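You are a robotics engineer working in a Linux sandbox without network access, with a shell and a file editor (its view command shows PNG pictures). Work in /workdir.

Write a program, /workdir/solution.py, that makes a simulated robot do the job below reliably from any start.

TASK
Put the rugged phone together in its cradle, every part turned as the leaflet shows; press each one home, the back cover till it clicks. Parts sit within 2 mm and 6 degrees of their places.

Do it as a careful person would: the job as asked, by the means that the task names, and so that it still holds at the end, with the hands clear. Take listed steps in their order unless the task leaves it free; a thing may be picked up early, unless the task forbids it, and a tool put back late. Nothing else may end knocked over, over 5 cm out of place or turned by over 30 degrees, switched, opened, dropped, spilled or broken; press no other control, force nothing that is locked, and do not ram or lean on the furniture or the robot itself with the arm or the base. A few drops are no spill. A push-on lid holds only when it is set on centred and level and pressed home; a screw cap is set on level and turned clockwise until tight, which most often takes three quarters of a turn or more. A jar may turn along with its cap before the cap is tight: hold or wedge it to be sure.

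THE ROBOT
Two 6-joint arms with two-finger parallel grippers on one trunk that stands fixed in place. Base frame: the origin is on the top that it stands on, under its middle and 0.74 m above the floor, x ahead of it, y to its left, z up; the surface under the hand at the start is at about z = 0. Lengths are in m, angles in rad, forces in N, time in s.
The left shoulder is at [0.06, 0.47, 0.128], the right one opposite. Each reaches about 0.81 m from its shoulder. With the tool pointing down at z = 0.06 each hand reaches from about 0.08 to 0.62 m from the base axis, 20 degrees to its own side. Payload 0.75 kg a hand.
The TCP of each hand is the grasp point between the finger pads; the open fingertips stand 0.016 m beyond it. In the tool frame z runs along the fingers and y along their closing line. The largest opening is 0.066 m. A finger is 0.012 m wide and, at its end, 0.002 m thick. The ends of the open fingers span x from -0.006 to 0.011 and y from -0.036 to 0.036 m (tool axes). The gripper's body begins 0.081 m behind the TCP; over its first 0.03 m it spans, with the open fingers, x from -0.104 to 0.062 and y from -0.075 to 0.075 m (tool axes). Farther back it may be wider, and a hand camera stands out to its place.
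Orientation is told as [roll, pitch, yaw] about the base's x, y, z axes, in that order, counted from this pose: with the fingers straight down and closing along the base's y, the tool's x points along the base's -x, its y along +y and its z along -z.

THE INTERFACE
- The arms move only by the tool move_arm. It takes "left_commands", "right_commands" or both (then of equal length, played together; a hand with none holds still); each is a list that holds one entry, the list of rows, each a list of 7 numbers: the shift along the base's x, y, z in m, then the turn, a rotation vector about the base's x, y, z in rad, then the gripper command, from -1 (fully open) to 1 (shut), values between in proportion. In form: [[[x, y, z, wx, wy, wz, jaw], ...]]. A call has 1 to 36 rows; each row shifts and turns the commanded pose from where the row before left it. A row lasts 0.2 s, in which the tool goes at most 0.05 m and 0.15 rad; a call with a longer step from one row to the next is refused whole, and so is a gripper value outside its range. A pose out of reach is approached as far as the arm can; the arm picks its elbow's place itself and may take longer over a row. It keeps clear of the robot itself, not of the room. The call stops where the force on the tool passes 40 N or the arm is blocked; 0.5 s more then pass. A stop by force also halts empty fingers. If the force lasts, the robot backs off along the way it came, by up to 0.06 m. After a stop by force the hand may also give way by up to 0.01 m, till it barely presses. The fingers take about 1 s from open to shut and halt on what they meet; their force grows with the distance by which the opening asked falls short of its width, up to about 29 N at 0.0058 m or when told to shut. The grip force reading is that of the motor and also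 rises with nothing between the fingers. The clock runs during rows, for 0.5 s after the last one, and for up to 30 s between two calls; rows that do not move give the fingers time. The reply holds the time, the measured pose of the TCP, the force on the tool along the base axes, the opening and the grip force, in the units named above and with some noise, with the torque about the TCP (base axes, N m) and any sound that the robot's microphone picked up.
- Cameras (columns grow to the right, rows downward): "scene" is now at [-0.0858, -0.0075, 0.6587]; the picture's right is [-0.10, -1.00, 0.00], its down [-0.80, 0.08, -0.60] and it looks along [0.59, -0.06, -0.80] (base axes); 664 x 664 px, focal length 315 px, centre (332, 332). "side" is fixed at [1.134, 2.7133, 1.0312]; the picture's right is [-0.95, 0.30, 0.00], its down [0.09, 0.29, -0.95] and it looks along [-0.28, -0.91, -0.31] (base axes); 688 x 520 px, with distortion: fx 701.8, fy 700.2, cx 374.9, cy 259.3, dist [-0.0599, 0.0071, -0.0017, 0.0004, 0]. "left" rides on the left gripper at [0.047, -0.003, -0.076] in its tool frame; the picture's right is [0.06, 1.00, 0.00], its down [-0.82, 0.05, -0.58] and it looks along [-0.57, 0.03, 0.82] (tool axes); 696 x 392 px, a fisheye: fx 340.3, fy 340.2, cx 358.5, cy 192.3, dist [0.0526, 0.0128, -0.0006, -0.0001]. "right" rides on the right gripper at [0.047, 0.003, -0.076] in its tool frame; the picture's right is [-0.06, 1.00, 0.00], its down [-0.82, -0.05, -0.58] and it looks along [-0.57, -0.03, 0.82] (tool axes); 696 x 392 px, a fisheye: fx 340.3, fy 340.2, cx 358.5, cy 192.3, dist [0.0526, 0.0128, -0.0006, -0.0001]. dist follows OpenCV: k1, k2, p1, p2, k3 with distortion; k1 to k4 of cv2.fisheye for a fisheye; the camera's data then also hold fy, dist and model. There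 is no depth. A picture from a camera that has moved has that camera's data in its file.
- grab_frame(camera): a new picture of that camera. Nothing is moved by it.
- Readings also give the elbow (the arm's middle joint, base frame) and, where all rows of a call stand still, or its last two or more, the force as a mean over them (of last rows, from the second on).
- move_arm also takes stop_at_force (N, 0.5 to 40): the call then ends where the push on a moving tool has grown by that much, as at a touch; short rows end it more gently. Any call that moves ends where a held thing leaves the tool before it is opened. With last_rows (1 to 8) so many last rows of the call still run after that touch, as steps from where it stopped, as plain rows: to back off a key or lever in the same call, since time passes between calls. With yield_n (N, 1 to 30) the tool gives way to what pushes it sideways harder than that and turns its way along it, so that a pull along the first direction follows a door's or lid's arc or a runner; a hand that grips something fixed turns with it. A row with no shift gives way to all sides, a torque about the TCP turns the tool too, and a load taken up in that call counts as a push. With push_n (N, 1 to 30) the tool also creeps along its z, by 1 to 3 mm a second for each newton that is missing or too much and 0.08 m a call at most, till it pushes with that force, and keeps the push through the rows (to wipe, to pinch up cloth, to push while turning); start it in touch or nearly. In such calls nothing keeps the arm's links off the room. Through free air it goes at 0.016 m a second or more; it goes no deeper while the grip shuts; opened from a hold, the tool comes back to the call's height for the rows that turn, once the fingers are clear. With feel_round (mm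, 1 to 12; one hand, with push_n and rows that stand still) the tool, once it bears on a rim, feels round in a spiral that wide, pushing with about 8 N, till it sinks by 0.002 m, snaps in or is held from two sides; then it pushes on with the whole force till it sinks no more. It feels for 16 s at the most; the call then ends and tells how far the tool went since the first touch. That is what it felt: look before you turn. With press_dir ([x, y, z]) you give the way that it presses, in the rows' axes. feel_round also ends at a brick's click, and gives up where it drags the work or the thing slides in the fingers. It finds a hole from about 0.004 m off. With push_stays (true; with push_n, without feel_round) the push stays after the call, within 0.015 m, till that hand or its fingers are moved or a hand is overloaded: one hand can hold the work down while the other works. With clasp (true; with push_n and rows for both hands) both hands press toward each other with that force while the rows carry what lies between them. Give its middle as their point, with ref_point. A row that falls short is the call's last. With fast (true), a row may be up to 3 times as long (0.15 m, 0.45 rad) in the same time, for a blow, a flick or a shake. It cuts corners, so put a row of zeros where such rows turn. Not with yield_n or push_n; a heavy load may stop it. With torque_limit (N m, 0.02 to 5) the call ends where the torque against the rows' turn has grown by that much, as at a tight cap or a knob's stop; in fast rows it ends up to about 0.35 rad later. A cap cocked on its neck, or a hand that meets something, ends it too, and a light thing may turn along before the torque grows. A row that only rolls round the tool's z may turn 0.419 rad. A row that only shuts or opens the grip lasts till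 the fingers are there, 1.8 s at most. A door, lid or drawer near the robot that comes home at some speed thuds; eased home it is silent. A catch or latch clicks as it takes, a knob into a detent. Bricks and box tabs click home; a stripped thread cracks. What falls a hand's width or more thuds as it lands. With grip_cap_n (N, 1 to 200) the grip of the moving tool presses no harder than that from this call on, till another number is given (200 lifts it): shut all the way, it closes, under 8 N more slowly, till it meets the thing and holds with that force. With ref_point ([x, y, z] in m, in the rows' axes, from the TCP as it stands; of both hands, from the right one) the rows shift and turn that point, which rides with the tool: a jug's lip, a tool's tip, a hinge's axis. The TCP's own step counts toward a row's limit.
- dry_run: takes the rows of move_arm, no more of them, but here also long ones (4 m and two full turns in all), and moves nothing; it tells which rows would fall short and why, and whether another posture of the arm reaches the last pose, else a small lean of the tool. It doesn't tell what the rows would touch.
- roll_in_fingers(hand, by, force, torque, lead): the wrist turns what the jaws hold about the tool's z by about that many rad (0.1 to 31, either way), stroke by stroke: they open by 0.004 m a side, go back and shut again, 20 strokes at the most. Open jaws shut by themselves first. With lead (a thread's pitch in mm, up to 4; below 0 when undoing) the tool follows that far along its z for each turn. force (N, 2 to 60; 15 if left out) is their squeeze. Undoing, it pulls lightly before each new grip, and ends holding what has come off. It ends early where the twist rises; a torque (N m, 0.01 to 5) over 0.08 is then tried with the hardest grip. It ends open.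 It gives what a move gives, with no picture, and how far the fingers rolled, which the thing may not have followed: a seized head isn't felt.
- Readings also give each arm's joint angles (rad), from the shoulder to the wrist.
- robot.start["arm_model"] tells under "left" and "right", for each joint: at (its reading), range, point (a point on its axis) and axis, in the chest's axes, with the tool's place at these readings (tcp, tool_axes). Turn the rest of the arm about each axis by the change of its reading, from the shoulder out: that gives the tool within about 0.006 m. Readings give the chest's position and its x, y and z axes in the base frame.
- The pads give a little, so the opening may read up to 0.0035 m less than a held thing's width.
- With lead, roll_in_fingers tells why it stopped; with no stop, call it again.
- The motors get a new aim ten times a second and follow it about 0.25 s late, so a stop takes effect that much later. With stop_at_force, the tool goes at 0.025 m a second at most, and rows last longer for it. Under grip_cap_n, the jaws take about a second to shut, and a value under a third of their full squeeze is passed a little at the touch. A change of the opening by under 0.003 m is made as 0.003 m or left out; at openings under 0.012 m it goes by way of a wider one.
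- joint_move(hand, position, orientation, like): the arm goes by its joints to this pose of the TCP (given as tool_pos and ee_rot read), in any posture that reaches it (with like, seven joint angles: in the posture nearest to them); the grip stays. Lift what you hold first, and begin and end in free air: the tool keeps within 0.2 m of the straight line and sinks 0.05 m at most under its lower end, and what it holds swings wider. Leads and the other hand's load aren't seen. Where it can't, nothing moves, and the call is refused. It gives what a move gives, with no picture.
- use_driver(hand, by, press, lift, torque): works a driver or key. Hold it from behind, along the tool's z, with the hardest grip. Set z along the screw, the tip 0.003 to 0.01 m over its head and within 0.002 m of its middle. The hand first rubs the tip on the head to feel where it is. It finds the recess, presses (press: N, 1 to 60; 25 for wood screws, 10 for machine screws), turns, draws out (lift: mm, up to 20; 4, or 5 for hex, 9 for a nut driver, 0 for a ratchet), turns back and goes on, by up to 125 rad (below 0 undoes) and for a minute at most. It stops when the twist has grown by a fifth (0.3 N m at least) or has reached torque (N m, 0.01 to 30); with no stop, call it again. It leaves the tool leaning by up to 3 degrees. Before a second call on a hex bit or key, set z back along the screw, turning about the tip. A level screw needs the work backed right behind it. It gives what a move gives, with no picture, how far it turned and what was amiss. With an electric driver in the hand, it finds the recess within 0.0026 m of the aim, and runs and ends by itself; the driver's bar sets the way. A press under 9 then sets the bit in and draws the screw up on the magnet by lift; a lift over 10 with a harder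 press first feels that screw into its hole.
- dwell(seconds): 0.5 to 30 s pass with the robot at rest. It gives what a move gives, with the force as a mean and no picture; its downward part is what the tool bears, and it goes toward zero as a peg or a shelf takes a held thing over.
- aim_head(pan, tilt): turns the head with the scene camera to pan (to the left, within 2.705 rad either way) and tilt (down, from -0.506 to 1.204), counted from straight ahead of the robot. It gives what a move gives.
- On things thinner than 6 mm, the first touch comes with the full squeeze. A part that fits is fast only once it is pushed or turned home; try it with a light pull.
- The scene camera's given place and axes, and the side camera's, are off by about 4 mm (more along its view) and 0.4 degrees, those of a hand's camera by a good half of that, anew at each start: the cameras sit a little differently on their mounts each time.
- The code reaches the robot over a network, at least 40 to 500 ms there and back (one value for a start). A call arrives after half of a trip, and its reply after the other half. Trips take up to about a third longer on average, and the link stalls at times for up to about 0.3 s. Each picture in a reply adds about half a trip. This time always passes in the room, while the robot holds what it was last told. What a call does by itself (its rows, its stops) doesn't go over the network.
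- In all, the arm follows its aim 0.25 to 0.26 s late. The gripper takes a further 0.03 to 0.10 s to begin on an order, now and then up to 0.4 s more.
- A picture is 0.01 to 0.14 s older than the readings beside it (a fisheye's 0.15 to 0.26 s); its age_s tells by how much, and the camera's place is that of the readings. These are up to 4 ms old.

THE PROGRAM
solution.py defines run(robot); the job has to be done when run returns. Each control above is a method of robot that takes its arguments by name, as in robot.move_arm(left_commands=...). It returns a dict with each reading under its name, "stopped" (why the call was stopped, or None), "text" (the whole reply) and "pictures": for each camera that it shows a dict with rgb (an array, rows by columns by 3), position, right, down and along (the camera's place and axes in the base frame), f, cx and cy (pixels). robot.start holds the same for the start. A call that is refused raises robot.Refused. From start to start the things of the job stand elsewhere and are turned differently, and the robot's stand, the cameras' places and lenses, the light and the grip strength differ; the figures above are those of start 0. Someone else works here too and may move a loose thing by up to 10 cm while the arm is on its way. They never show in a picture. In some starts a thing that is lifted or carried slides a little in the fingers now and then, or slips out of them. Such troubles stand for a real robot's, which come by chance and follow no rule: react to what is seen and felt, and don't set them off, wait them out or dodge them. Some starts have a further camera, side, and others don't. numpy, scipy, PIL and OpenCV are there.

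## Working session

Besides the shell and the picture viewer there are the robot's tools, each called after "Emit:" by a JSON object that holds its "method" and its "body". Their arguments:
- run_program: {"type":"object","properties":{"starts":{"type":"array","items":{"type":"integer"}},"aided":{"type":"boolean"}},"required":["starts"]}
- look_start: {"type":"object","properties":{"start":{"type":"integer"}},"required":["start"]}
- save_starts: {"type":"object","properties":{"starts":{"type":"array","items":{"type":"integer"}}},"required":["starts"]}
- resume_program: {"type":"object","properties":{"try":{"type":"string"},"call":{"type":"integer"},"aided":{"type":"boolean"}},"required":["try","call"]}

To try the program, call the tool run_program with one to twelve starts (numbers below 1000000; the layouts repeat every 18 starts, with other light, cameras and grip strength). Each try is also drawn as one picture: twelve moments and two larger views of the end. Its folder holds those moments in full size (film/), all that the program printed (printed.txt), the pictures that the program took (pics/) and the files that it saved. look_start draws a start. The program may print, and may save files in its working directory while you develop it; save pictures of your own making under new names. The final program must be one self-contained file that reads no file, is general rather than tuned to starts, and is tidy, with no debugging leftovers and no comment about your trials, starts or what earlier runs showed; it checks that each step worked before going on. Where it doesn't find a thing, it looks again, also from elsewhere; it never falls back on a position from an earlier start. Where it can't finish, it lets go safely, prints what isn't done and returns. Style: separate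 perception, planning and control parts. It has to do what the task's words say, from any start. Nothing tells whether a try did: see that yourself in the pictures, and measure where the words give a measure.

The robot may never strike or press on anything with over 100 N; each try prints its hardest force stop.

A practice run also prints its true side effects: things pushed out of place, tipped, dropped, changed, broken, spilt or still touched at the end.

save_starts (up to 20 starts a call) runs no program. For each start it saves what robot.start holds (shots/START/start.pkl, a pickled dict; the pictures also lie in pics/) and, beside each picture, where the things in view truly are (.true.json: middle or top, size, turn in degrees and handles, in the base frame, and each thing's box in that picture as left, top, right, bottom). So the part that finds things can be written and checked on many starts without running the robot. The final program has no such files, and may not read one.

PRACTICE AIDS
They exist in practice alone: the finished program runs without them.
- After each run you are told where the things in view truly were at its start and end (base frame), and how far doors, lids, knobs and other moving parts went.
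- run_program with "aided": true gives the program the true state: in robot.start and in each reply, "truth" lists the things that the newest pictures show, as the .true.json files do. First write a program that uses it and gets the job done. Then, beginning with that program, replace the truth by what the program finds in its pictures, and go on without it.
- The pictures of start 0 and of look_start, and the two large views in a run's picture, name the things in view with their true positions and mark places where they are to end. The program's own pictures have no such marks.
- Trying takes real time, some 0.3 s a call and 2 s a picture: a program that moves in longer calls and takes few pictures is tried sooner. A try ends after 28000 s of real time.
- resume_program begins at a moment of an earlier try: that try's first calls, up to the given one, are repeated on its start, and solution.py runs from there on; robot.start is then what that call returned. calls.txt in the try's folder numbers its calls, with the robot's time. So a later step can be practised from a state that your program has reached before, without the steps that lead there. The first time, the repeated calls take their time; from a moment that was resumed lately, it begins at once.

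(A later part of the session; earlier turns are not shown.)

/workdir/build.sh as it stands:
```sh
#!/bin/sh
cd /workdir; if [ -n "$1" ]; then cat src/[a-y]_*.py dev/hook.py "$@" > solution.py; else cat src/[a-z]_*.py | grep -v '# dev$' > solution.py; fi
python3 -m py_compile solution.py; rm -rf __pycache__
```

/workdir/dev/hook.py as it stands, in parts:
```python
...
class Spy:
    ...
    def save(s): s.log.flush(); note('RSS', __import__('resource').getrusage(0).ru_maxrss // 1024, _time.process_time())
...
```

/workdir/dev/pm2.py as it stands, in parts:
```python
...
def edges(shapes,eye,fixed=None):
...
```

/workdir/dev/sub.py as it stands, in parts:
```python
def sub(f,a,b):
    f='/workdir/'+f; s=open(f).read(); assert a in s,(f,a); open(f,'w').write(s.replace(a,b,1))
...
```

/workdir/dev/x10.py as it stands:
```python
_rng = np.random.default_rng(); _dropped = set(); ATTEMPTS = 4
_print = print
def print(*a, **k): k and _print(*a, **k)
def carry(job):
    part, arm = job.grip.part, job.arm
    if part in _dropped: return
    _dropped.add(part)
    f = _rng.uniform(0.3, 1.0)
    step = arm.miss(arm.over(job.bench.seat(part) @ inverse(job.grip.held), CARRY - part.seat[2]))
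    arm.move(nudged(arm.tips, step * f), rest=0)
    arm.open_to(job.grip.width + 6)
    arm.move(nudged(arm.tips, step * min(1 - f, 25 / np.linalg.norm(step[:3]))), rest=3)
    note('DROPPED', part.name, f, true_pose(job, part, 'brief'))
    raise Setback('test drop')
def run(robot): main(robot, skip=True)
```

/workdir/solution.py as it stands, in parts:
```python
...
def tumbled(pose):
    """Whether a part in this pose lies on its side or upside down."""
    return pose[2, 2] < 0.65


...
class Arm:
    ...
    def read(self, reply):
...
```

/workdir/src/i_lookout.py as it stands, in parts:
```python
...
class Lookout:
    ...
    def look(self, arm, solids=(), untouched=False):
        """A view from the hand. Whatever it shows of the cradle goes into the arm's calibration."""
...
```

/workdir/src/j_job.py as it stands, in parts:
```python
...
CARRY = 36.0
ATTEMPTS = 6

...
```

```bash
cd /workdir && grep -v -E " (look|liftoff|risen|hover) " runs/037_start214/notes.txt | cut -c1-220 | head -90; ls runs/037_start214
```

```text
2 cradle 0.79
11 first 217.8 0.85
40 first 222.6 0.86
59 found back cover 0.9 [255.16  61.21  10.  ] 90.0
59 found loudspeaker 0.87 [149.49  31.14  17.  ] 70.71
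59 found battery 0.78 [ 23.67 129.75  17.  ] 5.14
59 CHECKPOINT
66 stray 0.79 0.3
66 SEEK coin motor 3 1.46 [ 73.55 112.75  16.8 ] 1.82 (array([ 0.45, -0.75, -6.8 ,  0.68]), 'tilt', 180)
73 stray 0.8 0.3
73 SEEK coin motor 3 1.47 [ 73.52 112.72  16.76] 1.22 (array([ 0.48, -0.72, -6.76,  1.53]), 'tilt', 180)
73 pick coin motor right [-0.47 -0.27  0.84] 300 14
76 located 22.0 0.39 [ 73.17 112.47  16.73] 29.09 (array([ 0.83, -0.47, -6.73,  1.53]), 'tilt', 180)
76 SETBACK coin motor it does not show where it was
76 CHECKPOINT
87 stray 0.77 0.3
87 SEEK coin motor 3 1.43 [ 73.7  112.77  16.91] 2.17 (array([ 0.3 , -0.77, -6.91,  2.3 ]), 'tilt', 180)
87 pick coin motor right [-0.19 -0.53  0.83] 340 14
90 located 21.0 0.45 [ 73.39 112.95  16.88] 64.67 (array([ 0.61, -0.95, -6.88,  2.3 ]), 'tilt', 180)
90 SETBACK coin motor it does not show where it was
90 CHECKPOINT
101 stray 0.8 0.3
101 SEEK coin motor 3 1.46 [ 73.72 112.59  16.62] 0.87 (array([ 0.28, -0.59, -6.62,  1.36]), 'tilt', 180)
101 pick coin motor right [-0.46  0.27  0.85] 240 14
104 located 22.0 0.66 [ 73.49 111.96  16.6 ] -5.92 (array([ 0.51,  0.04, -6.6 ,  1.35]), 'tilt', 180)
104 mark coin motor 0.0 0.0
110 located 43.0 0.55 [ 73.46 112.26  16.56] -5.92 (array([ 0.54, -0.26, -6.56,  1.35]), 'tilt', 180)
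110 mark coin motor 0.0 0.0
110 gate [ 0.01  0.95 -0.46 -0.2  -0.29 -0.21]
114 glide [ 0.25  0.73 -0.4  -0.1  -0.15 -0.72] [ 0.18 -0.8   0.6 ]
115 rested [ 0.35  0.32 -0.89 -0.1  -0.14 -0.72] [-1.61 -0.57  0.3 ]
123 located 43.0 0.58 [ 73.52 112.03  16.49] -5.92 (array([ 0.48, -0.03, -6.49,  1.34]), 'tilt', 180)
123 mark coin motor 0.0 0.0
123 gate [ 0.05 -0.8  -1.25 -0.   -0.2   0.54]
129 glide [ 0.23 -0.06 -0.13  0.05 -0.22  0.63] [-0.3  -0.09  1.2 ]
130 rested [ 0.33  0.05 -0.04 -0.07 -0.28  0.5 ] [-0.7   0.11  0.2 ]
131 grip 11.4 13 [ 1.19  0.26 -0.47 -0.01 -0.44  0.67] [-0.84  1.51 -0.12]
134 slid 0.71 1.0 [-0.92 -0.07 -0.02  0.01  2.45  0.  ]
134 hold 11.5 1.0 [-1.12 -0.07 -1.91] [-0.92 -0.07 -0.02  0.01  2.45  0.  ] 11.4
134 CHECKPOINT
136 set down [160.  85.  10.]
150 laid [ 0.37 -1.01  1.1  -0.27  0.27 -0.79] [-2.91 -0.24  4.  ]
162 stray 0.79 0.39
162 SEEK coin motor 3 1.46 [156.1   83.89  15.79] 88.11 (array([  3.9 ,   1.11,  -6.79, 127.6 ]), 'tilt', 90)
162 pick coin motor right [ 0.    0.83 -0.56] 180 14
165 located 23.0 0.67 [156.17  83.96  15.79] -65.26 (array([  3.83,   1.04,  -6.79, 127.6 ]), 'tilt', 90)
165 mark coin motor 0.0 0.0
173 located 46.0 0.68 [156.25  84.06  15.76] -65.26 (array([  3.75,   0.94,  -6.76, 127.6 ]), 'tilt', 90)
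173 mark coin motor 0.0 0.0
173 gate [ 0.17 -1.42 -1.08 -0.22 -0.04  0.83]
178 glide [-0.07  1.53  0.07 -0.1  -0.07  0.13] [-0.01 -0.7   1.2 ]
179 rested [-0.6   1.51  0.5  -0.3   0.02 -0.07] [-0.01 -0.7  -0.1 ]
180 grip 11.4 13 [-0.6   1.4   0.3  -0.3   0.03 -0.07] [ 0.21 -0.77  0.08]
183 slid 0.5 0.9 [ 1.15 -0.    0.   -0.    7.42  0.  ]
183 hold 10.0 0.9 [ 4.51 -0.    1.99] [ 1.15 -0.    0.   -0.    7.42  0.  ] 11.4
183 CHECKPOINT
185 set down [160.  85.  10.]
198 laid [ 0.38 -0.86  0.25  0.04  0.02 -0.22] [-1.41 -0.27  4.6 ]
210 stray 0.86 0.93
210 SEEK coin motor 3 1.85 [157.86  85.74   8.97] 1.8 (array([ 0.14, -0.74,  1.03, 42.73]), 'tilt', 0)
210 pick coin motor right [ 0.  0. -1.] (90, 0) 14
212 likeness 0.91
212 located 44.8 1.0 [158.36  85.14   9.99] -65.59 (array([ -0.36,  -0.14,   0.01, 103.6 ]), 'tilt', 0)
212 mark coin motor 0.94 0.94
220 located 89.6 0.93 [158.14  85.37  10.17] -65.59 (array([ -0.14,  -0.37,  -0.17, 103.6 ]), 'tilt', 0)
220 mark coin motor 0.9 0.9
220 gate [-0.13  1.07 -0.97  0.03 -0.22 -0.53]
224 glide [-0.25 -0.48  0.29  0.25 -0.   -0.49] [ 0.98 -1.02  0.8 ]
225 rested [ 1.4  -2.08  0.33 -0.23 -0.34 -0.27] [-2.34  3.05 -0.3 ]
232 located 90.3 1.0 [158.27  85.01  10.04] -65.59 (array([ -0.27,  -0.01,  -0.04, 103.6 ]), 'tilt', 0)
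232 mark coin motor 0.92 0.92
232 gate [ 0.    0.12 -1.62  0.06 -0.07  0.17]
236 glide [-0.16  0.61 -0.44  0.08 -0.08  0.14] [0.91 0.58 0.3 ]
237 rested [-0.91  1.14  0.84  0.24  0.11  0.14] [ 0.49 -0.31 -0.5 ]
238 grip 11.4 13 [ 0.05  1.4   0.76  0.33 -0.1   0.25] [0.07 0.39 0.07]
241 slid 1.37 1.37 [-0.06 -0.04 -0.05 -0.   -0.03 -0.  ]
241 hold 30.4 1.0 [-1.36 -0.05  3.94] [-0.08 -0.05 -0.   -0.   -0.04 -0.  ] 11.4
241 CHECKPOINT
244 slid 1.35 1.35 [ 0.14 -0.04 -0.   -0.    1.42  0.  ]
244 hold 30.4 0.99 [-1.24 -0.04  3.94] [ 0.04 -0.04  0.   -0.01  0.61  0.  ] 11.4
244 phone 194.01 0.78 [-0.36  0.05 -0.18 -0.01 -0.02 -0.26]
249 glide [ 0.34  0.36 -3.6  -0.48 -0.   -0.92] [ 0.09 -0.3   1.2 ]
256 DEPTH coin motor 3.94 0.11 [-0.35 -0.2 ] 7.2
262 phone 277.65 0.79 [-0.37 -0.09 -0.16  0.01 -0.01 -0.2 ]
262 SEATED coin motor 45.5 0.98 [ 0.42 -0.3  -0.05 -0.02  1.08 -0.  ] (array([ -0.07,  -0.71,   0.15, 104.21]), 'tilt', 0)
267 lean 6 [ 56.44 -18.41  21.21] [-0.07  0.09  4.33] 
268 lean 12 [ 56.64 -18.32  21.  ] [-1.22 -0.35 11.81] 
269 lean 17 [ 56.81 -18.29  20.9 ] [-1.96  0.15 15.73] 
270 lean 22 [ 56.89 -18.31  20.69] [-0.61 -0.25 20.36] 
271 PRESSED coin motor False [-2.73  1.02  0.76  0.44  0.33 -0.56] [ 3.02 -1.94  8.36]
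calls.txt
cp134.pkl
cp183.pkl
cp241.pkl
cp276.pkl
cp59.pkl
cp76.pkl
cp90.pkl
film
film.png
log.pkl
notes.txt
ov0076.png
ov0090.png
ov0134.png
ov0183.png
ov0241.png
ov0244.png
ov0262.png
ov0276.png
pics
printed.txt
seek0066.pkl
seek0073.pkl
seek0087.pkl
seek0101.pkl
seek0162.pkl
seek0210.pkl
solution.py
```

```bash
cd /workdir && python3 - <<'E'
from PIL import Image
W=Image.new('RGB',(1440,360))
for k,n in enumerate(('0076','0090','0134','0183')): W.paste(Image.open(f'runs/037_start214/ov{n}.png'),(360*k,0))
W.save('/tmp/chk.png')
import glob,re,collections
R=collections.defaultdict(list)
for f in sorted(glob.glob('runs/0[23]*/notes.txt')):
    part=None
    for l in open(f):
        m=re.match(r'\d+ pick (.*?) (left|right) ',l)
        if m: part=m[1]; first=True
        m=re.match(r"\d+ located (\S+) (\S+) .*'tilt', (\d+)\)",l)
        if m and int(m[3])>50: R[part,int(m[3])>130].append(float(m[2]))
for k in sorted(R): print(k,sorted(R[k]))
E
```

```text
('card reader', False) [0.62, 0.64, 0.65, 0.69, 0.71, 0.71, 0.76, 0.85]
('card reader', True) [0.69, 0.72, 0.73, 0.82, 0.84, 0.84, 0.87, 0.98, 1.0]
('coin motor', False) [0.47, 0.52, 0.55, 0.67, 0.68]
('coin motor', True) [0.39, 0.45, 0.55, 0.58, 0.66, 0.72, 0.83, 0.84, 0.84, 0.84, 0.92, 0.92, 0.98]
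('earpiece', False) [0.47, 0.63, 0.64, 0.7, 0.71, 0.79]
('earpiece', True) [0.51, 0.55, 0.56, 0.57, 0.58, 0.59]
('front camera', False) [0.69, 0.81, 0.82, 0.93]
('front camera', True) [0.78, 0.81, 0.82, 0.91]
('loudspeaker', False) [0.6, 0.76, 0.91]
('main camera', False) [0.35]
('shield can', True) [0.63, 0.78]
('storage module', False) [0.82, 0.82]
('wide camera', False) [0.5, 0.53, 0.55, 0.6, 0.69, 0.89]
('wide camera', True) [0.42, 0.47, 0.48, 0.49, 0.49, 0.49, 0.51, 0.51, 0.52, 0.52, 0.53, 0.54, 0.54, 0.58, 0.61, 0.7, 0.73, 0.79]
```

View /tmp/chk.png

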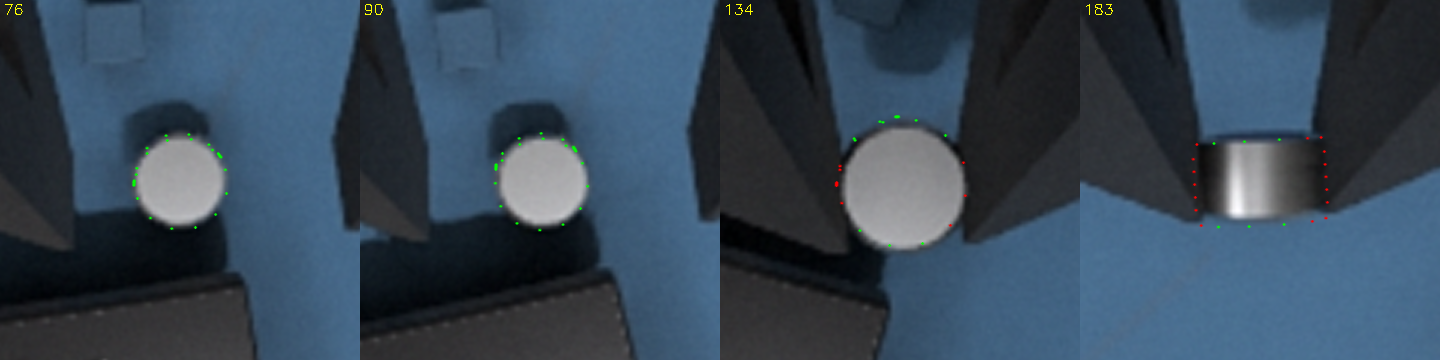

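```bash
cd /workdir && cat dev/sub.py | head -20; sed -n 122,146p src/i_lookout.py; python3 - <<'E'
import glob,re,collections
R=collections.defaultdict(list); F=[]
for f in sorted(glob.glob('runs/0[23]*/notes.txt')):
    for l in open(f):
        m=re.match(r"\d+ DROPPED (.*?) [\d.]+ .*'tilt', (\d+)\)",l)
        if m: R[m[1]].append(int(m[2]))
        if 'EXC failed' in l: F.append((f[5:16],re.sub(r'\s+',' ',l)[:34],l.strip()[-14:]))
for k in sorted(R): print(k,len(R[k]),'side',sum(50<t<130 for t in R[k]),'upside',sum(t>=130 for t in R[k]))
for x in F:
    if x[0]>'027': print(x)
E
```

```text
def sub(f,a,b):
    f='/workdir/'+f; s=open(f).read(); assert a in s,(f,a); open(f,'w').write(s.replace(a,b,1))
def between(f,a,b,new):
    f='/workdir/'+f; s=open(f).read(); i=s.index(a); j=s.index(b,i) if b else len(s); open(f,'w').write(s[:i]+new+s[j:])
                return self.bench.update(part, pose)
        raise Setback("it is not to be found")

    def locate(self, arm, part, views):
        """Takes one more view of a loose part from near by and fits its pose."""
        views.append(self.look(arm))
        pose, doubt, needed = self.bench.places[part], 1.0, 0.5
        if len(views) == 1 and not tumbled(pose):
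            likeness, near = search_near(views, part, pose, 20)
            note("likeness", likeness)  # dev
            pose, doubt, needed = (near, 2.0, 0.5) if likeness > LIKE else (pose, 1.0, 0.65)
        turns = 2 * doubt if part.symmetry and not tumbled(pose) else 0.01
        fit = fit_part(views, part, pose, spread((doubt, doubt, 0.3), (0.1, 0.1, turns)))
        note("located", fit.seen, fit.agreement, fit.pose[:3, 3], np.degrees(yaw_of(fit.pose)), true_pose(self, part, fit.pose))  # dev
        if fit.agreement < needed:
            overlay(views[-1], part, fit.pose)  # dev
            raise Setback("it does not show where it was")
        as_it_lies = pattern_match(views, part, fit.pose)
        turned_round = pattern_match(views, part, turned(part, fit.pose, np.pi * UP))
        note("mark", part.name, as_it_lies, turned_round)  # dev
        if part.symmetry == 1 and turned_round > as_it_lies + 0.05:
            raise Setback("it lies the other way round")
        self.bench.places[part] = fit.pose
        return fit.pose

back cover 10 side 0 upside 0
battery 11 side 0 upside 0
card reader 12 side 0 upside 2
charging board 11 side 0 upside 0
coin motor 11 side 3 upside 1
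earphone socket 11 side 0 upside 1
earpiece 10 side 1 upside 1
front camera 11 side 0 upside 2
loudspeaker 11 side 1 upside 0
main board 12 side 0 upside 0
main camera 10 side 1 upside 0
shield can 12 side 0 upside 1
storage module 11 side 1 upside 0
wide camera 12 side 1 upside 4
('028_start31', '893 EXC failed wide camera (array(', '.  , -162.  ],')
('028_start32', '1456 EXC failed coin motor (array(', ' 0.  , 52.  ],')
('028_start32', '1815 EXC failed loudspeaker (array', ' 0.  , 55.  ],')
('029_start34', '1402 EXC failed battery (array([[ ', ' 0.  , 20.  ],')
('029_start35', '1398 EXC failed coin motor (array(', '0.  , -21.  ],')
('029_start35', '1896 EXC failed battery (array([[ ', ' 0.  , 11.  ],')
('029_start36', '771 EXC failed shield can (array([', '0.  , -47.  ],')
('031_start39', '251 EXC failed card reader (array(', '0.  , -45.  ],')
```

```bash
cd /workdir && python3 - <<'E'
exec(open('dev/sub.py').read())
sub('src/i_lookout.py','''        """Takes one more view of a loose part from near by and fits its pose."""
        views.append(self.look(arm))
        pose, doubt, needed = self.bench.places[part], 1.0, 0.5
        if len(views) == 1 and not tumbled(pose):
''','''        """Takes one more view of a loose part from near by and fits its pose.

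        Less is asked of a tumbled part, which shows only its rounded outer edges.
        """
        views.append(self.look(arm))
        pose = self.bench.places[part]
        doubt, needed = 1.0, 0.3 if tumbled(pose) else 0.5
        if len(views) == 1 and not tumbled(pose):
''')
sub('src/j_job.py','ATTEMPTS = 6','ATTEMPTS = 8')
sub('dev/x10.py','; ATTEMPTS = 4','; ATTEMPTS = 6')
E
./build.sh dev/x10.py; grep -n "carry(" solution.py
```

```text
1941:        carry(self)  # dev
2116:def carry(job): pass
2136:def carry(job):
```

Emit:
{"method": "run_program", "body": {"starts": [51,52,53,54,55,56], "aided": true}}

```text
start 51: the program ran to its end; ended at 4304 s after 2258 calls; force stops 0; side effects: none; picture: runs/038_start51/film.png
truly, at the start (base frame, m): phone main board middle [0.43, 0.185, 0.02], turned -82.0 degrees; earpiece middle [0.295, 0.245, 0.021], turned -15.0 degrees; earphone socket middle [0.27, -0.14, 0.021], turned -76.0 degrees; loudspeaker middle [0.34, -0.13, 0.021], turned -20.0 degrees; coin motor middle [0.43, -0.075, 0.021], turned -90.0 degrees; rugged battery middle [0.44, -0.005, 0.021], turned -85.0 degrees; shield can middle [0.455, 0.115, 0.02], turned -100.0 degrees; card reader middle [0.43, 0.065, 0.02], turned -78.0 degrees; storage module middle [0.45, 0.245, 0.02], turned -10.0 degrees; main camera middle [0.33, 0.17, 0.022], turned -75.0 degrees; wide camera middle [0.37, 0.235, 0.022], turned -102.0 degrees; front camera middle [0.265, 0.18, 0.021], turned -70.0 degrees; charging board middle [0.435, -0.135, 0.021], turned -100.0 degrees; back cover middle [0.269, -0.228, 0.02], turned 171.0 degrees; phone frame middle [0.31, 0.02, 0.014], turned -90.0 degrees; phone work board middle [0.355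, 0.02, 0.009], turned -90.0 degrees
truly, at the end (base frame, m): phone main board middle [0.31, 0.065, 0.017], turned -90.0 degrees; earpiece middle [0.284, 0.092, 0.018], turned 90.0 degrees; earphone socket middle [0.286, -0.053, 0.018], turned -90.0 degrees; loudspeaker middle [0.326, -0.034, 0.018], turned -90.0 degrees; coin motor middle [0.293, -0.033, 0.018], turned -103.0 degrees; rugged battery middle [0.31, 0.013, 0.018], turned -90.0 degrees; shield can middle [0.327, 0.067, 0.021], turned -91.0 degrees; card reader middle [0.308, 0.067, 0.021], turned -90.0 degrees; storage module middle [0.291, 0.067, 0.021], turned -90.0 degrees; main camera middle [0.335, 0.093, 0.019], turned -90.0 degrees; wide camera middle [0.316, 0.093, 0.019], turned -1.0 degrees; front camera middle [0.3, 0.093, 0.018], turned -179.0 degrees; charging board middle [0.32, -0.053, 0.018], turned -90.0 degrees; back cover middle [0.31, 0.021, 0.026], turned -90.0 degrees; yellow small plug middle [0.256, 0.401, 0.009], turned 90.0 degrees; blue flat plug middle [0.263, 0.439, 0.009], turned 90.0 degrees

start 52: the program ran to its end; ended at 4222 s after 2327 calls; force stops 0; side effects: none; picture: runs/038_start52/film.png
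truly, at the start (base frame, m): phone main board middle [0.43, 0.185, 0.02], turned -82.0 degrees; earpiece middle [0.295, 0.245, 0.021], turned -15.0 degrees; earphone socket middle [0.27, -0.14, 0.021], turned -76.0 degrees; loudspeaker middle [0.34, -0.13, 0.021], turned -20.0 degrees; coin motor middle [0.43, -0.075, 0.021], turned -90.0 degrees; rugged battery middle [0.44, -0.005, 0.021], turned -85.0 degrees; shield can middle [0.455, 0.115, 0.02], turned -100.0 degrees; card reader middle [0.43, 0.065, 0.02], turned -78.0 degrees; storage module middle [0.45, 0.245, 0.02], turned -10.0 degrees; main camera middle [0.33, 0.17, 0.022], turned -75.0 degrees; wide camera middle [0.37, 0.235, 0.022], turned -102.0 degrees; front camera middle [0.265, 0.18, 0.021], turned -70.0 degrees; charging board middle [0.435, -0.135, 0.021], turned -100.0 degrees; back cover middle [0.37, -0.235, 0.02], turned 0.0 degrees; phone frame middle [0.31, 0.02, 0.014], turned -90.0 degrees; phone work board middle [0.355, 0.02, 0.009], turned -90.0 degrees
truly, at the end (base frame, m): phone main board middle [0.31, 0.065, 0.017], turned -90.0 degrees; earpiece middle [0.284, 0.092, 0.018], turned -90.0 degrees; earphone socket middle [0.286, -0.053, 0.018], turned 90.0 degrees; loudspeaker middle [0.326, -0.034, 0.018], turned -90.0 degrees; coin motor middle [0.294, -0.034, 0.018], turned -116.0 degrees; rugged battery middle [0.31, 0.013, 0.018], turned -90.0 degrees; shield can middle [0.327, 0.067, 0.021], turned -90.0 degrees; card reader middle [0.308, 0.067, 0.021], turned -90.0 degrees; storage module middle [0.291, 0.067, 0.021], turned -90.0 degrees; main camera middle [0.335, 0.092, 0.019], turned -91.0 degrees; wide camera middle [0.316, 0.092, 0.019], turned -179.0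 degrees; front camera middle [0.3, 0.092, 0.018], turned -90.0 degrees; charging board middle [0.32, -0.053, 0.018], turned -90.0 degrees; back cover middle [0.31, 0.02, 0.026], turned -90.0 degrees; yellow small plug middle [0.256, 0.401, 0.009], turned 90.0 degrees; blue flat plug middle [0.263, 0.439, 0.009], turned 90.0 degrees

start 53: the program ran to its end; ended at 3223 s after 1765 calls; force stops 0; side effects: none; picture: runs/038_start53/film.png
truly, at the start (base frame, m): phone main board middle [0.38, 0.185, 0.02], turned -82.0 degrees; earpiece middle [0.245, 0.245, 0.021], turned -15.0 degrees; earphone socket middle [0.22, -0.14, 0.021], turned -76.0 degrees; loudspeaker middle [0.29, -0.13, 0.021], turned -20.0 degrees; coin motor middle [0.38, -0.075, 0.021], turned -90.0 degrees; rugged battery middle [0.39, -0.005, 0.021], turned -85.0 degrees; shield can middle [0.405, 0.115, 0.02], turned -100.0 degrees; card reader middle [0.38, 0.065, 0.02], turned -78.0 degrees; storage module middle [0.4, 0.245, 0.02], turned -10.0 degrees; main camera middle [0.28, 0.17, 0.022], turned -75.0 degrees; wide camera middle [0.32, 0.235, 0.022], turned -102.0 degrees; front camera middle [0.215, 0.18, 0.021], turned -70.0 degrees; charging board middle [0.385, -0.135, 0.021], turned -100.0 degrees; back cover middle [0.235, -0.213, 0.02], turned -174.0 degrees; phone work board middle [0.305, 0.02, 0.009], turned -90.0 degrees; phone frame middle [0.26, 0.02, 0.014], turned -90.0 degrees
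truly, at the end (base frame, m): phone main board middle [0.259, 0.065, 0.017], turned -90.0 degrees; earpiece middle [0.233, 0.092, 0.018], turned -89.0 degrees; earphone socket middle [0.237, -0.053, 0.018], turned -89.0 degrees; loudspeaker middle [0.276, -0.034, 0.018], turned -89.0 degrees; coin motor middle [0.244, -0.034, 0.018], turned -89.0 degrees; rugged battery middle [0.26, 0.013, 0.018], turned -89.0 degrees; shield can middle [0.276, 0.067, 0.021], turned -90.0 degrees; card reader middle [0.257, 0.067, 0.021], turned -89.0 degrees; storage module middle [0.24, 0.066, 0.021], turned 91.0 degrees; wide camera middle [0.265, 0.092, 0.019], turned -89.0 degrees; front camera middle [0.249, 0.092, 0.018], turned -90.0 degrees; charging board middle [0.271, -0.053, 0.018], turned -90.0 degrees; back cover middle [0.26, 0.02, 0.026], turned -89.0 degrees; yellow small plug middle [0.206, 0.401, 0.009], turned 90.0 degrees; yellow lead middle [0.347, 0.401, 0.007]; blue flat plug middle [0.213, 0.439, 0.009], turned 90.0 degrees

start 54: the program ran to its end; ended at 7797 s after 3337 calls; force stops 0; side effects: none; picture: runs/038_start54/film.png
truly, at the start (base frame, m): phone main board middle [0.43, 0.185, 0.02], turned -82.0 degrees; earpiece middle [0.295, 0.245, 0.021], turned -15.0 degrees; earphone socket middle [0.27, -0.14, 0.021], turned -76.0 degrees; loudspeaker middle [0.34, -0.13, 0.021], turned -20.0 degrees; coin motor middle [0.43, -0.075, 0.021], turned -90.0 degrees; rugged battery middle [0.44, -0.005, 0.021], turned -85.0 degrees; shield can middle [0.455, 0.115, 0.02], turned -100.0 degrees; card reader middle [0.43, 0.065, 0.02], turned -78.0 degrees; storage module middle [0.45, 0.245, 0.02], turned -10.0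 degrees; main camera middle [0.33, 0.17, 0.022], turned -75.0 degrees; wide camera middle [0.37, 0.235, 0.022], turned -102.0 degrees; front camera middle [0.265, 0.18, 0.021], turned -70.0 degrees; charging board middle [0.435, -0.135, 0.021], turned -100.0 degrees; back cover middle [0.332, -0.258, 0.02], turned -179.0 degrees; phone frame middle [0.31, 0.02, 0.014], turned -90.0 degrees; phone work board middle [0.355, 0.02, 0.009], turned -90.0 degrees
truly, at the end (base frame, m): earpiece middle [0.244, 0.104, 0.014], turned -89.0 degrees; rugged battery middle [0.383, -0.001, 0.018], turned -96.0 degrees; storage module middle [0.386, 0.155, 0.013], turned -36.0 degrees; wide camera middle [0.38, 0.265, 0.015], turned -104.0 degrees; front camera middle [0.245, 0.085, 0.014], turned -180.0 degrees; back cover middle [0.31, 0.02, 0.026], turned -90.0 degrees; yellow small plug middle [0.256, 0.401, 0.009], turned 90.0 degrees; yellow lead middle [0.397, 0.401, 0.007]; blue flat plug middle [0.263, 0.439, 0.009], turned 90.0 degrees; blue lead middle [0.407, 0.439, 0.007]; purple small plug middle [0.253, 0.477, 0.009], turned 90.0 degrees; purple lead middle [0.394, 0.477, 0.007]; lead mat middle [0.4, 0.477, 0.003], turned -90.0 degrees; red flat plug middle [0.261, 0.515, 0.009], turned 90.0 degrees; red lead middle [0.405, 0.515, 0.007]; green small plug middle [0.252, 0.553, 0.009], turned 90.0 degrees

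start 55: the program ran to its end; ended at 3827 s after 1977 calls; force stops 0; side effects: none; picture: runs/038_start55/film.png
truly, at the start (base frame, m): phone main board middle [0.38, 0.185, 0.02], turned -82.0 degrees; earpiece middle [0.245, 0.245, 0.021], turned -15.0 degrees; earphone socket middle [0.22, -0.14, 0.021], turned -76.0 degrees; loudspeaker middle [0.29, -0.13, 0.021], turned -20.0 degrees; coin motor middle [0.38, -0.075, 0.021], turned -90.0 degrees; rugged battery middle [0.39, -0.005, 0.021], turned -85.0 degrees; shield can middle [0.405, 0.115, 0.02], turned -100.0 degrees; card reader middle [0.38, 0.065, 0.02], turned -78.0 degrees; storage module middle [0.4, 0.245, 0.02], turned -10.0 degrees; main camera middle [0.28, 0.17, 0.022], turned -75.0 degrees; wide camera middle [0.32, 0.235, 0.022], turned -102.0 degrees; front camera middle [0.215, 0.18, 0.021], turned -70.0 degrees; charging board middle [0.385, -0.135, 0.021], turned -100.0 degrees; back cover middle [0.205, -0.264, 0.02], turned -130.0 degrees; phone work board middle [0.305, 0.02, 0.009], turned -90.0 degrees; phone frame middle [0.26, 0.02, 0.014], turned -90.0 degrees
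truly, at the end (base frame, m): phone main board middle [0.26, 0.064, 0.017], turned -90.0 degrees; earpiece middle [0.234, 0.091, 0.018], turned -90.0 degrees; earphone socket middle [0.236, -0.054, 0.018], turned -90.0 degrees; loudspeaker middle [0.276, -0.035, 0.018], turned -90.0 degrees; coin motor middle [0.244, -0.035, 0.018], turned -90.0 degrees; rugged battery middle [0.26, 0.012, 0.018], turned -90.0 degrees; shield can middle [0.277, 0.066, 0.021], turned -91.0 degrees; card reader middle [0.258, 0.066, 0.021], turned -90.0 degrees; storage module middle [0.241, 0.066, 0.021], turned -90.0 degrees; wide camera middle [0.266, 0.091, 0.019], turned -90.0 degrees; front camera middle [0.25, 0.091, 0.018], turned -90.0 degrees; charging board middle [0.27, -0.054, 0.018], turned -90.0 degrees; back cover middle [0.26, 0.019, 0.026], turned -90.0 degrees; yellow small plug middle [0.206, 0.401, 0.009], turned 90.0 degrees; blue flat plug middle [0.214, 0.439, 0.009], turned 90.0 degrees; yellow lead middle [0.347, 0.401, 0.007]

start 56: the program ran to its end; ended at 3334 s after 1823 calls; force stops 0; side effects: none; picture: runs/038_start56/film.png
truly, at the start (base frame, m): phone main board middle [0.38, 0.185, 0.02], turned -82.0 degrees; earpiece middle [0.245, 0.245, 0.021], turned -15.0 degrees; earphone socket middle [0.22, -0.14, 0.021], turned -76.0 degrees; loudspeaker middle [0.29, -0.13, 0.021], turned -20.0 degrees; coin motor middle [0.38, -0.075, 0.021], turned -90.0 degrees; rugged battery middle [0.39, -0.005, 0.021], turned -85.0 degrees; shield can middle [0.405, 0.115, 0.02], turned -100.0 degrees; card reader middle [0.38, 0.065, 0.02], turned -78.0 degrees; storage module middle [0.4, 0.245, 0.02], turned -10.0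 degrees; main camera middle [0.28, 0.17, 0.022], turned -75.0 degrees; wide camera middle [0.32, 0.235, 0.022], turned -102.0 degrees; front camera middle [0.215, 0.18, 0.021], turned -70.0 degrees; charging board middle [0.385, -0.135, 0.021], turned -100.0 degrees; back cover middle [0.292, -0.259, 0.02], turned 38.0 degrees; phone work board middle [0.305, 0.02, 0.009], turned -90.0 degrees; phone frame middle [0.26, 0.02, 0.014], turned -90.0 degrees
truly, at the end (base frame, m): phone main board middle [0.26, 0.065, 0.017], turned -90.0 degrees; earpiece middle [0.233, 0.092, 0.018], turned -90.0 degrees; earphone socket middle [0.237, -0.053, 0.018], turned -90.0 degrees; loudspeaker middle [0.277, -0.034, 0.018], turned -90.0 degrees; rugged battery middle [0.26, 0.013, 0.018], turned -90.0 degrees; main camera middle [0.285, 0.093, 0.019], turned -90.0 degrees; wide camera middle [0.266, 0.092, 0.019], turned -91.0 degrees; front camera middle [0.25, 0.092, 0.018], turned 90.0 degrees; charging board middle [0.27, -0.053, 0.018], turned -90.0 degrees; back cover middle [0.26, 0.02, 0.026], turned -89.0 degrees; yellow small plug middle [0.206, 0.401, 0.009], turned 90.0 degrees; blue flat plug middle [0.214, 0.439, 0.009], turned 90.0 degrees; yellow lead middle [0.347, 0.401, 0.007]; blue lead middle [0.357, 0.439, 0.007]; purple small plug middle [0.203, 0.477, 0.009], turned 90.0 degrees; purple lead middle [0.344, 0.477, 0.007]
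```

```bash
cd /workdir; for s in 51 52 53 55 56; do echo "== $s"; grep -E "SETBACK|EXC" runs/038_start$s/notes.txt | grep -v "test drop" | cut -c1-90; done; echo == 54; grep -E "DROPPED|SETBACK|EXC|SEEK" runs/038_start54/notes.txt | sed -E 's/ +/ /g; s/\(array//; s/tilt//' | cut -c1-110 | head -70
```

```text
== 51
== 52
666 SETBACK card reader it does not come to lie the right way up
== 53
== 55
1234 SETBACK charging board the fingers did not get to it
== 56
== 54
79 DROPPED main board 0.79 ([-69., 26., 18.]), '', 0)
79 SETBACK main board test drop
90 SEEK main board 3 0.0 [-74.21 26.4 17.28] 24.36 ([ 5.21, -0.4 , 0.72, 37.46]), '', 0)
114 SEEK main board 3 0.0 [-398.14 -4.43 9.63] 11.61 ([329.14, 30.43, 8.37, -17.09]), '', 0)
138 SEEK main board 3 0.0 [-73.32 23.93 16.19] 26.22 ([ 4.32, 2.07, 1.81, 35.73]), '', 0)
145 SEEK main board 3 1.07 [-70.64 25.36 20.51] 17.02 ([ 1.64, 0.64, -2.51, 26.27]), '', 0)
152 SEEK main board 3 1.26 [-69.7 25.8 17.84] 3.3 ([0.7 , 0.2 , 0.16, 0.28]), '', 0)
159 SEEK main board 3 1.02 [-73.85 24.52 18.91] 4.31 ([ 4.85, 1.48, -0.91, 6.71]), '', 0)
166 SEEK main board 3 0.0 [-73.51 25.82 16.89] 28.49 ([ 4.51, 0.18, 1.11, 43.11]), '', 0)
173 SEEK main board 3 0.0 [-73.84 27.06 19.41] 13.99 ([ 4.84, -1.06, -1.41, -20.15]), '', 0)
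180 SEEK main board 3 0.0 [-42.04 0.06 15.96] 15.51 ([-26.96, 25.94, 2.04, 1.19]), '', 0)
180 SETBACK main board it is not to be found
188 SEEK main board 3 0.0 [-74.37 26.75 19.43] 20.15 ([ 5.37, -0.75, -1.43, -27.49]), '', 0)
211 SEEK main board 3 0.0 [80.94 2.94 16.21] 4.25 ([-149.94, 23.06, 1.79, -5.96]), '', 0)
236 SEEK main board 3 0.0 [-68.09 24.28 15.8 ] 32.64 ([ -0.91, 1.72, 2.2 , -44.73]), '', 0)
243 SEEK main board 3 1.18 [-69.69 25.75 18.19] 1.91 ([ 0.69, 0.25, -0.19, 0.36]), '', 0)
250 SEEK main board 3 0.0 [-72.75 24.23 14.83] 22.08 ([ 3.75, 1.77, 3.17, 29.88]), '', 0)
257 SEEK main board 3 1.05 [-73.82 24.29 19.19] 3.3 ([ 4.82, 1.71, -1.19, 5. ]), '', 0)
264 SEEK main board 3 0.0 [-74.4 26.44 19.14] 23.72 ([ 5.4 , -0.44, -1.14, -30.91]), '', 0)
271 SEEK main board 3 1.22 [-69.47 25.7 18. ] 0.93 ([0.47, 0.3 , 0. , 0.18]), '', 0)
278 SEEK main board 3 0.0 [-74.01 26.65 18.71] 16.74 ([ 5.01, -0.65, -0.71, -22.05]), '', 0)
285 SEEK main board 3 1.05 [-40.69 -0.95 20.12] 9.36 ([-28.31, 26.95, -2.12, -7.83]), '', 0)
292 SEEK main board 3 1.38 [-69.55 25.62 17.93] 1.13 ([0.55, 0.38, 0.07, 0.2 ]), '', 0)
389 DROPPED storage module 0.34 ([-164., 86., 10.]), '', 0)
389 SETBACK storage module test drop
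401 SEEK storage module 3 1.67 [-164.09 86.35 9.98] 1.93 ([ 0.09, -0.35, 0.02, -1.34]), '', 0)
408 SEEK storage module 3 1.68 [-164.14 86.31 10.16] 3.01 ([ 0.14, -0.31, -0.16, -0.76]), '', 0)
427 SETBACK storage module it sits askew in the fingers
454 SEEK storage module 3 0.0 [-140.67 73.01 9.53] 24.61 ([ 1.67, -2.01, 0.47, -1.59]), '', 0)
478 SEEK storage module 3 1.51 [-139.08 71.5 10.52] 4.33 ([ 0.08, -0.5 , -0.52, -0.36]), '', 0)
488 SETBACK storage module it does not show where it was
500 SEEK storage module 3 1.56 [-139.19 71.37 10.27] 2.01 ([ 0.19, -0.37, -0.27, -0.02]), '', 0)
508 SETBACK storage module it does not show where it was
520 SEEK storage module 3 0.0 [-142.06 70.49 9.67] 30.4 ([ 3.06, 0.51, 0.33, -0.18]), '', 0)
544 SEEK storage module 3 1.48 [-140.92 72.64 9.96] 23.55 ([ 1.92, -1.64, 0.04, 1.88]), '', 0)
547 SETBACK storage module it does not show where it was
558 SEEK storage module 3 1.52 [-138.85 71.67 10.05] 4.79 ([-0.15, -0.67, -0.05, 0.81]), '', 0)
568 SETBACK storage module it does not show where it was
568 EXC failed storage module ([[ 0.59, -0.81, 0. , -139. ],
589 SETBACK card reader it sits askew in the fingers
615 SEEK card reader 3 1.76 [-48.73 85.66 9.91] 1.26 ([ -0.27, 0.34, 0.09, -179.76]), '', 0)
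648 DROPPED card reader 0.32 ([-48., 63., 10.]), '', 90)
648 SETBACK card reader test drop
659 SEEK card reader 3 1.31 [-47.89 60.92 15.9 ] 89.6 ([-0.11, 2.08, -5.9 , -3.64]), '', 90)
666 SEEK card reader 3 1.39 [-47.8 60.88 15.66] 89.22 ([-0.2 , 2.12, -5.66, 2.54]), '', 90)
722 SEEK card reader 3 1.73 [-123.96 51.82 10.42] 0.96 ([-0.04, 0.18, -0.42, -0.13]), '', 0)
789 DROPPED shield can 0.33 ([-79., 102., 10.]), '', 0)
789 SETBACK shield can test drop
800 SEEK shield can 3 1.75 [-79. 101.8 9.58] 0.52 ([ 0. , 0.2 , 0.42, -0.9 ]), '', 0)
807 SEEK shield can 3 1.78 [-78.78 101.51 9.92] 2.29 ([-0.22, 0.49, 0.08, -0.06]), '', 0)
854 SETBACK wide camera it does not show where it was
863 SEEK wide camera 3 1.39 [-214.73 59.92 16.74] 2.83 ([ -0.27, 0.08, 0.26, -179.66]), '', 0)
866 SETBACK wide camera it does not show where it was
875 SEEK wide camera 3 1.37 [-214.97 60.24 16.44] 1.4 ([ -0.03, -0.24, 0.56, -89.37]), '', 0)
883 SETBACK wide camera it does not show where it was
894 SEEK wide camera 3 1.37 [-214.96 60.1 16.43] 1.22 ([ -0.04, -0.1 , 0.57, 179.56]), '', 0)
903 SETBACK wide camera it does not show where it was
914 SEEK wide camera 3 1.39 [-214.9 60.37 16.64] 2.62 ([-0.1 , -0.37, 0.36, 0.71]), '', 0)
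950 SETBACK wide camera it does not show where it was
961 SEEK wide camera 3 1.48 [-244.6 70.19 9.63] 3.24 ([ -0.4 , -0.19, 0.37, -179.09]), '', 0)
970 SETBACK wide camera it does not show where it was
970 EXC failed wide camera ([[ 0.97, 0.24, 0. , -245. ],
975 SETBACK main camera it does not show where it was
984 SEEK main camera 3 1.45 [-150.06 20.47 16.99] 4.14 ([ 0.06, -0.47, 0.01, -178.86]), '', 0)
987 SETBACK main camera it does not show where it was
996 SEEK main camera 3 1.44 [-150.49 20.39 17.1 ] 2.8 ([ 0.49, -0.39, -0.1 , 179.43]), '', 0)
999 SETBACK main camera it does not show where it was
1010 SEEK main camera 3 1.43 [-150.28 20.24 17.14] 1.81 ([ 0.28, -0.24, -0.14, 90.02]), '', 0)
1054 SETBACK main camera it does not show where it was
1065 SEEK main camera 3 1.5 [-154.98 54.87 10.3 ] 3.5 ([-0.02, -0.87, -0.3 , -0.33]), '', 0)
```

```bash
cd /workdir && grep -E " (first|cradle|found|located|hold|phone|likeness) " runs/038_start54/notes.txt | sed -E 's/ +/ /g; s/\(array//; s/tilt//' | cut -c1-100 | awk 'NR<=24 || ($1>=370 && $1<=430) || ($1>=845 && $1<=870)'; ls runs/038_start54/pics | sort -n | grep png | sed -n '1,12p' | tr '\n' ' '; python3 - <<'E'
from PIL import Image
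import glob,os
fs=sorted(glob.glob('/workdir/runs/038_start54/ov*.png'))
print([os.path.basename(f)[2:6] for f in fs][:40])
P=sorted(glob.glob('/workdir/runs/038_start54/pics/*.png'),key=lambda f:int(os.path.basename(f).split('_')[0]))
W=Image.new('RGB',(1440,392+360))
L=[f for f in P if 'left' in f]; R=[f for f in P if 'right' in f]
W.paste(Image.open(L[6]),(0,0)); W.paste(Image.open(R[6]),(700,0))
for k,n in enumerate(('0427','0488','0854','0975')): W.paste(Image.open(f'/workdir/runs/038_start54/ov{n}.png'),(360*k,392))
W.save('/tmp/chk.png')
E
```

```text
0 cradle 0.8
10 first 224.7 0.85
39 first 207.1 1.0
58 found coin motor 0.92 [ 95.37 119.99 17. ] 0.0
58 found front camera 0.89 [-159.95 -45.58 17. ] 19.29
58 found loudspeaker 0.89 [150.25 29.65 17. ] 70.71
58 found earpiece 0.89 [-225.13 -15.34 17. ] 77.14
58 found card reader 0.88 [-44.52 120.55 17. ] 12.86
58 found back cover 0.88 [277.29 23.47 10. ] -90.0
58 found shield can 0.86 [-95.42 144.52 17. ] 167.14
58 found wide camera 0.85 [-215.31 59.97 17. ] 77.14
58 found earphone socket 0.85 [159.76 -39.79 17. ] 12.86
58 found main camera 0.8 [-150.28 19.75 17. ] 12.86
58 found battery 0.78 [ 25.83 129.66 17. ] 5.14
58 found main board 0.76 [-165.02 119.76 17. ] 6.43
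58 found charging board 0.75 [155.49 125.46 17. ] -12.86
58 found storage module 0.71 [-224.73 139.98 17. ] 77.14
61 likeness 0.81
61 located 487.3 0.63 [-165.29 119.02 17.18] 7.95 ([ 0.29, 0.98, -0.18, 0.05]), '', 0)
68 located 974.6 0.57 [-165.17 119.06 16.88] 7.9 ([0.17, 0.94, 0.12, 0.1 ]), '', 0)
76 hold 432.3 0.46 [-1.06 0.07 1.66] [-0.64 0.07 -0. -0.05 -1.12 0.09] 27.7
294 likeness 0.76
294 located 487.3 0.69 [-69.51 25.71 18.2 ] 1.79 ([ 0.51, 0.29, -0.2 , 0.21]), '', 0)
301 located 974.6 0.57 [-69.65 25.62 18.36] 1.8 ([ 0.65, 0.38, -0.36, 0.2 ]), '', 0)
371 likeness 0.7
371 located 54.6 0.75 [-225.25 140.06 16.96] 80.25 ([ 0.25, -0.06, 0.04, -0.25]), '', 0)
378 located 109.2 0.59 [-225.19 139.88 16.78] 80.29 ([ 0.19, 0.12, 0.22, -0.29]), '', 0)
386 hold 36.9 0.43 [-1.75 -0.09 3.3 ] [ 0.32 -0.09 0. 0.01 0.26 -0.11] 14.8
411 likeness 0.81
411 located 46.2 0.87 [-164.38 85.91 10. ] 53.17 ([ 0.38, 0.09, -0. , -0.17]), '', 0)
418 located 102.6 0.72 [-164.32 85.94 10.08] 52.86 ([ 0.32, 0.06, -0.08, 0.14]), '', 0)
427 hold 33.3 0.29 [-8.34 0.09 2.3 ] [-1.06 0.09 -0. 0.01 0.06 -0.05] 11.0
852 phone 88.2 0.41 [ 0.06 -0.13 -0.06 -0. -0. -0.12]
854 likeness 0.85
854 located 70.1 0.39 [-215.08 60.09 17.01] 77.86 ([ 0.08, -0.09, -0.01, -89.87]), '', 0)
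866 likeness 0.84
866 located 70.1 0.46 [-215.14 60.04 17.03] 78.76 ([ 0.14, -0.04, -0.03, -90.76]), '', 0)
000_left.png 000_right.png 000_scene.png 000_side.png 006_left.png 008_left.png 010_left.png 012_left.png 015_left.png 017_left.png 020_left.png 025_left.png ['0076', '0334', '0337', '0352', '0369', '0386', '0427', '0480', '0488', '0508', '0547', '0568', '0589', '0645', '0695', '0724', '0741', '0746', '0769', '0786', '0809', '0825', '0829', '0852', '0854', '0866', '0883', '0903', '0931', '0950', '0970', '0975', '0987', '0999', '1028', '1054', '1082', '1098', '1132', '1187']
```

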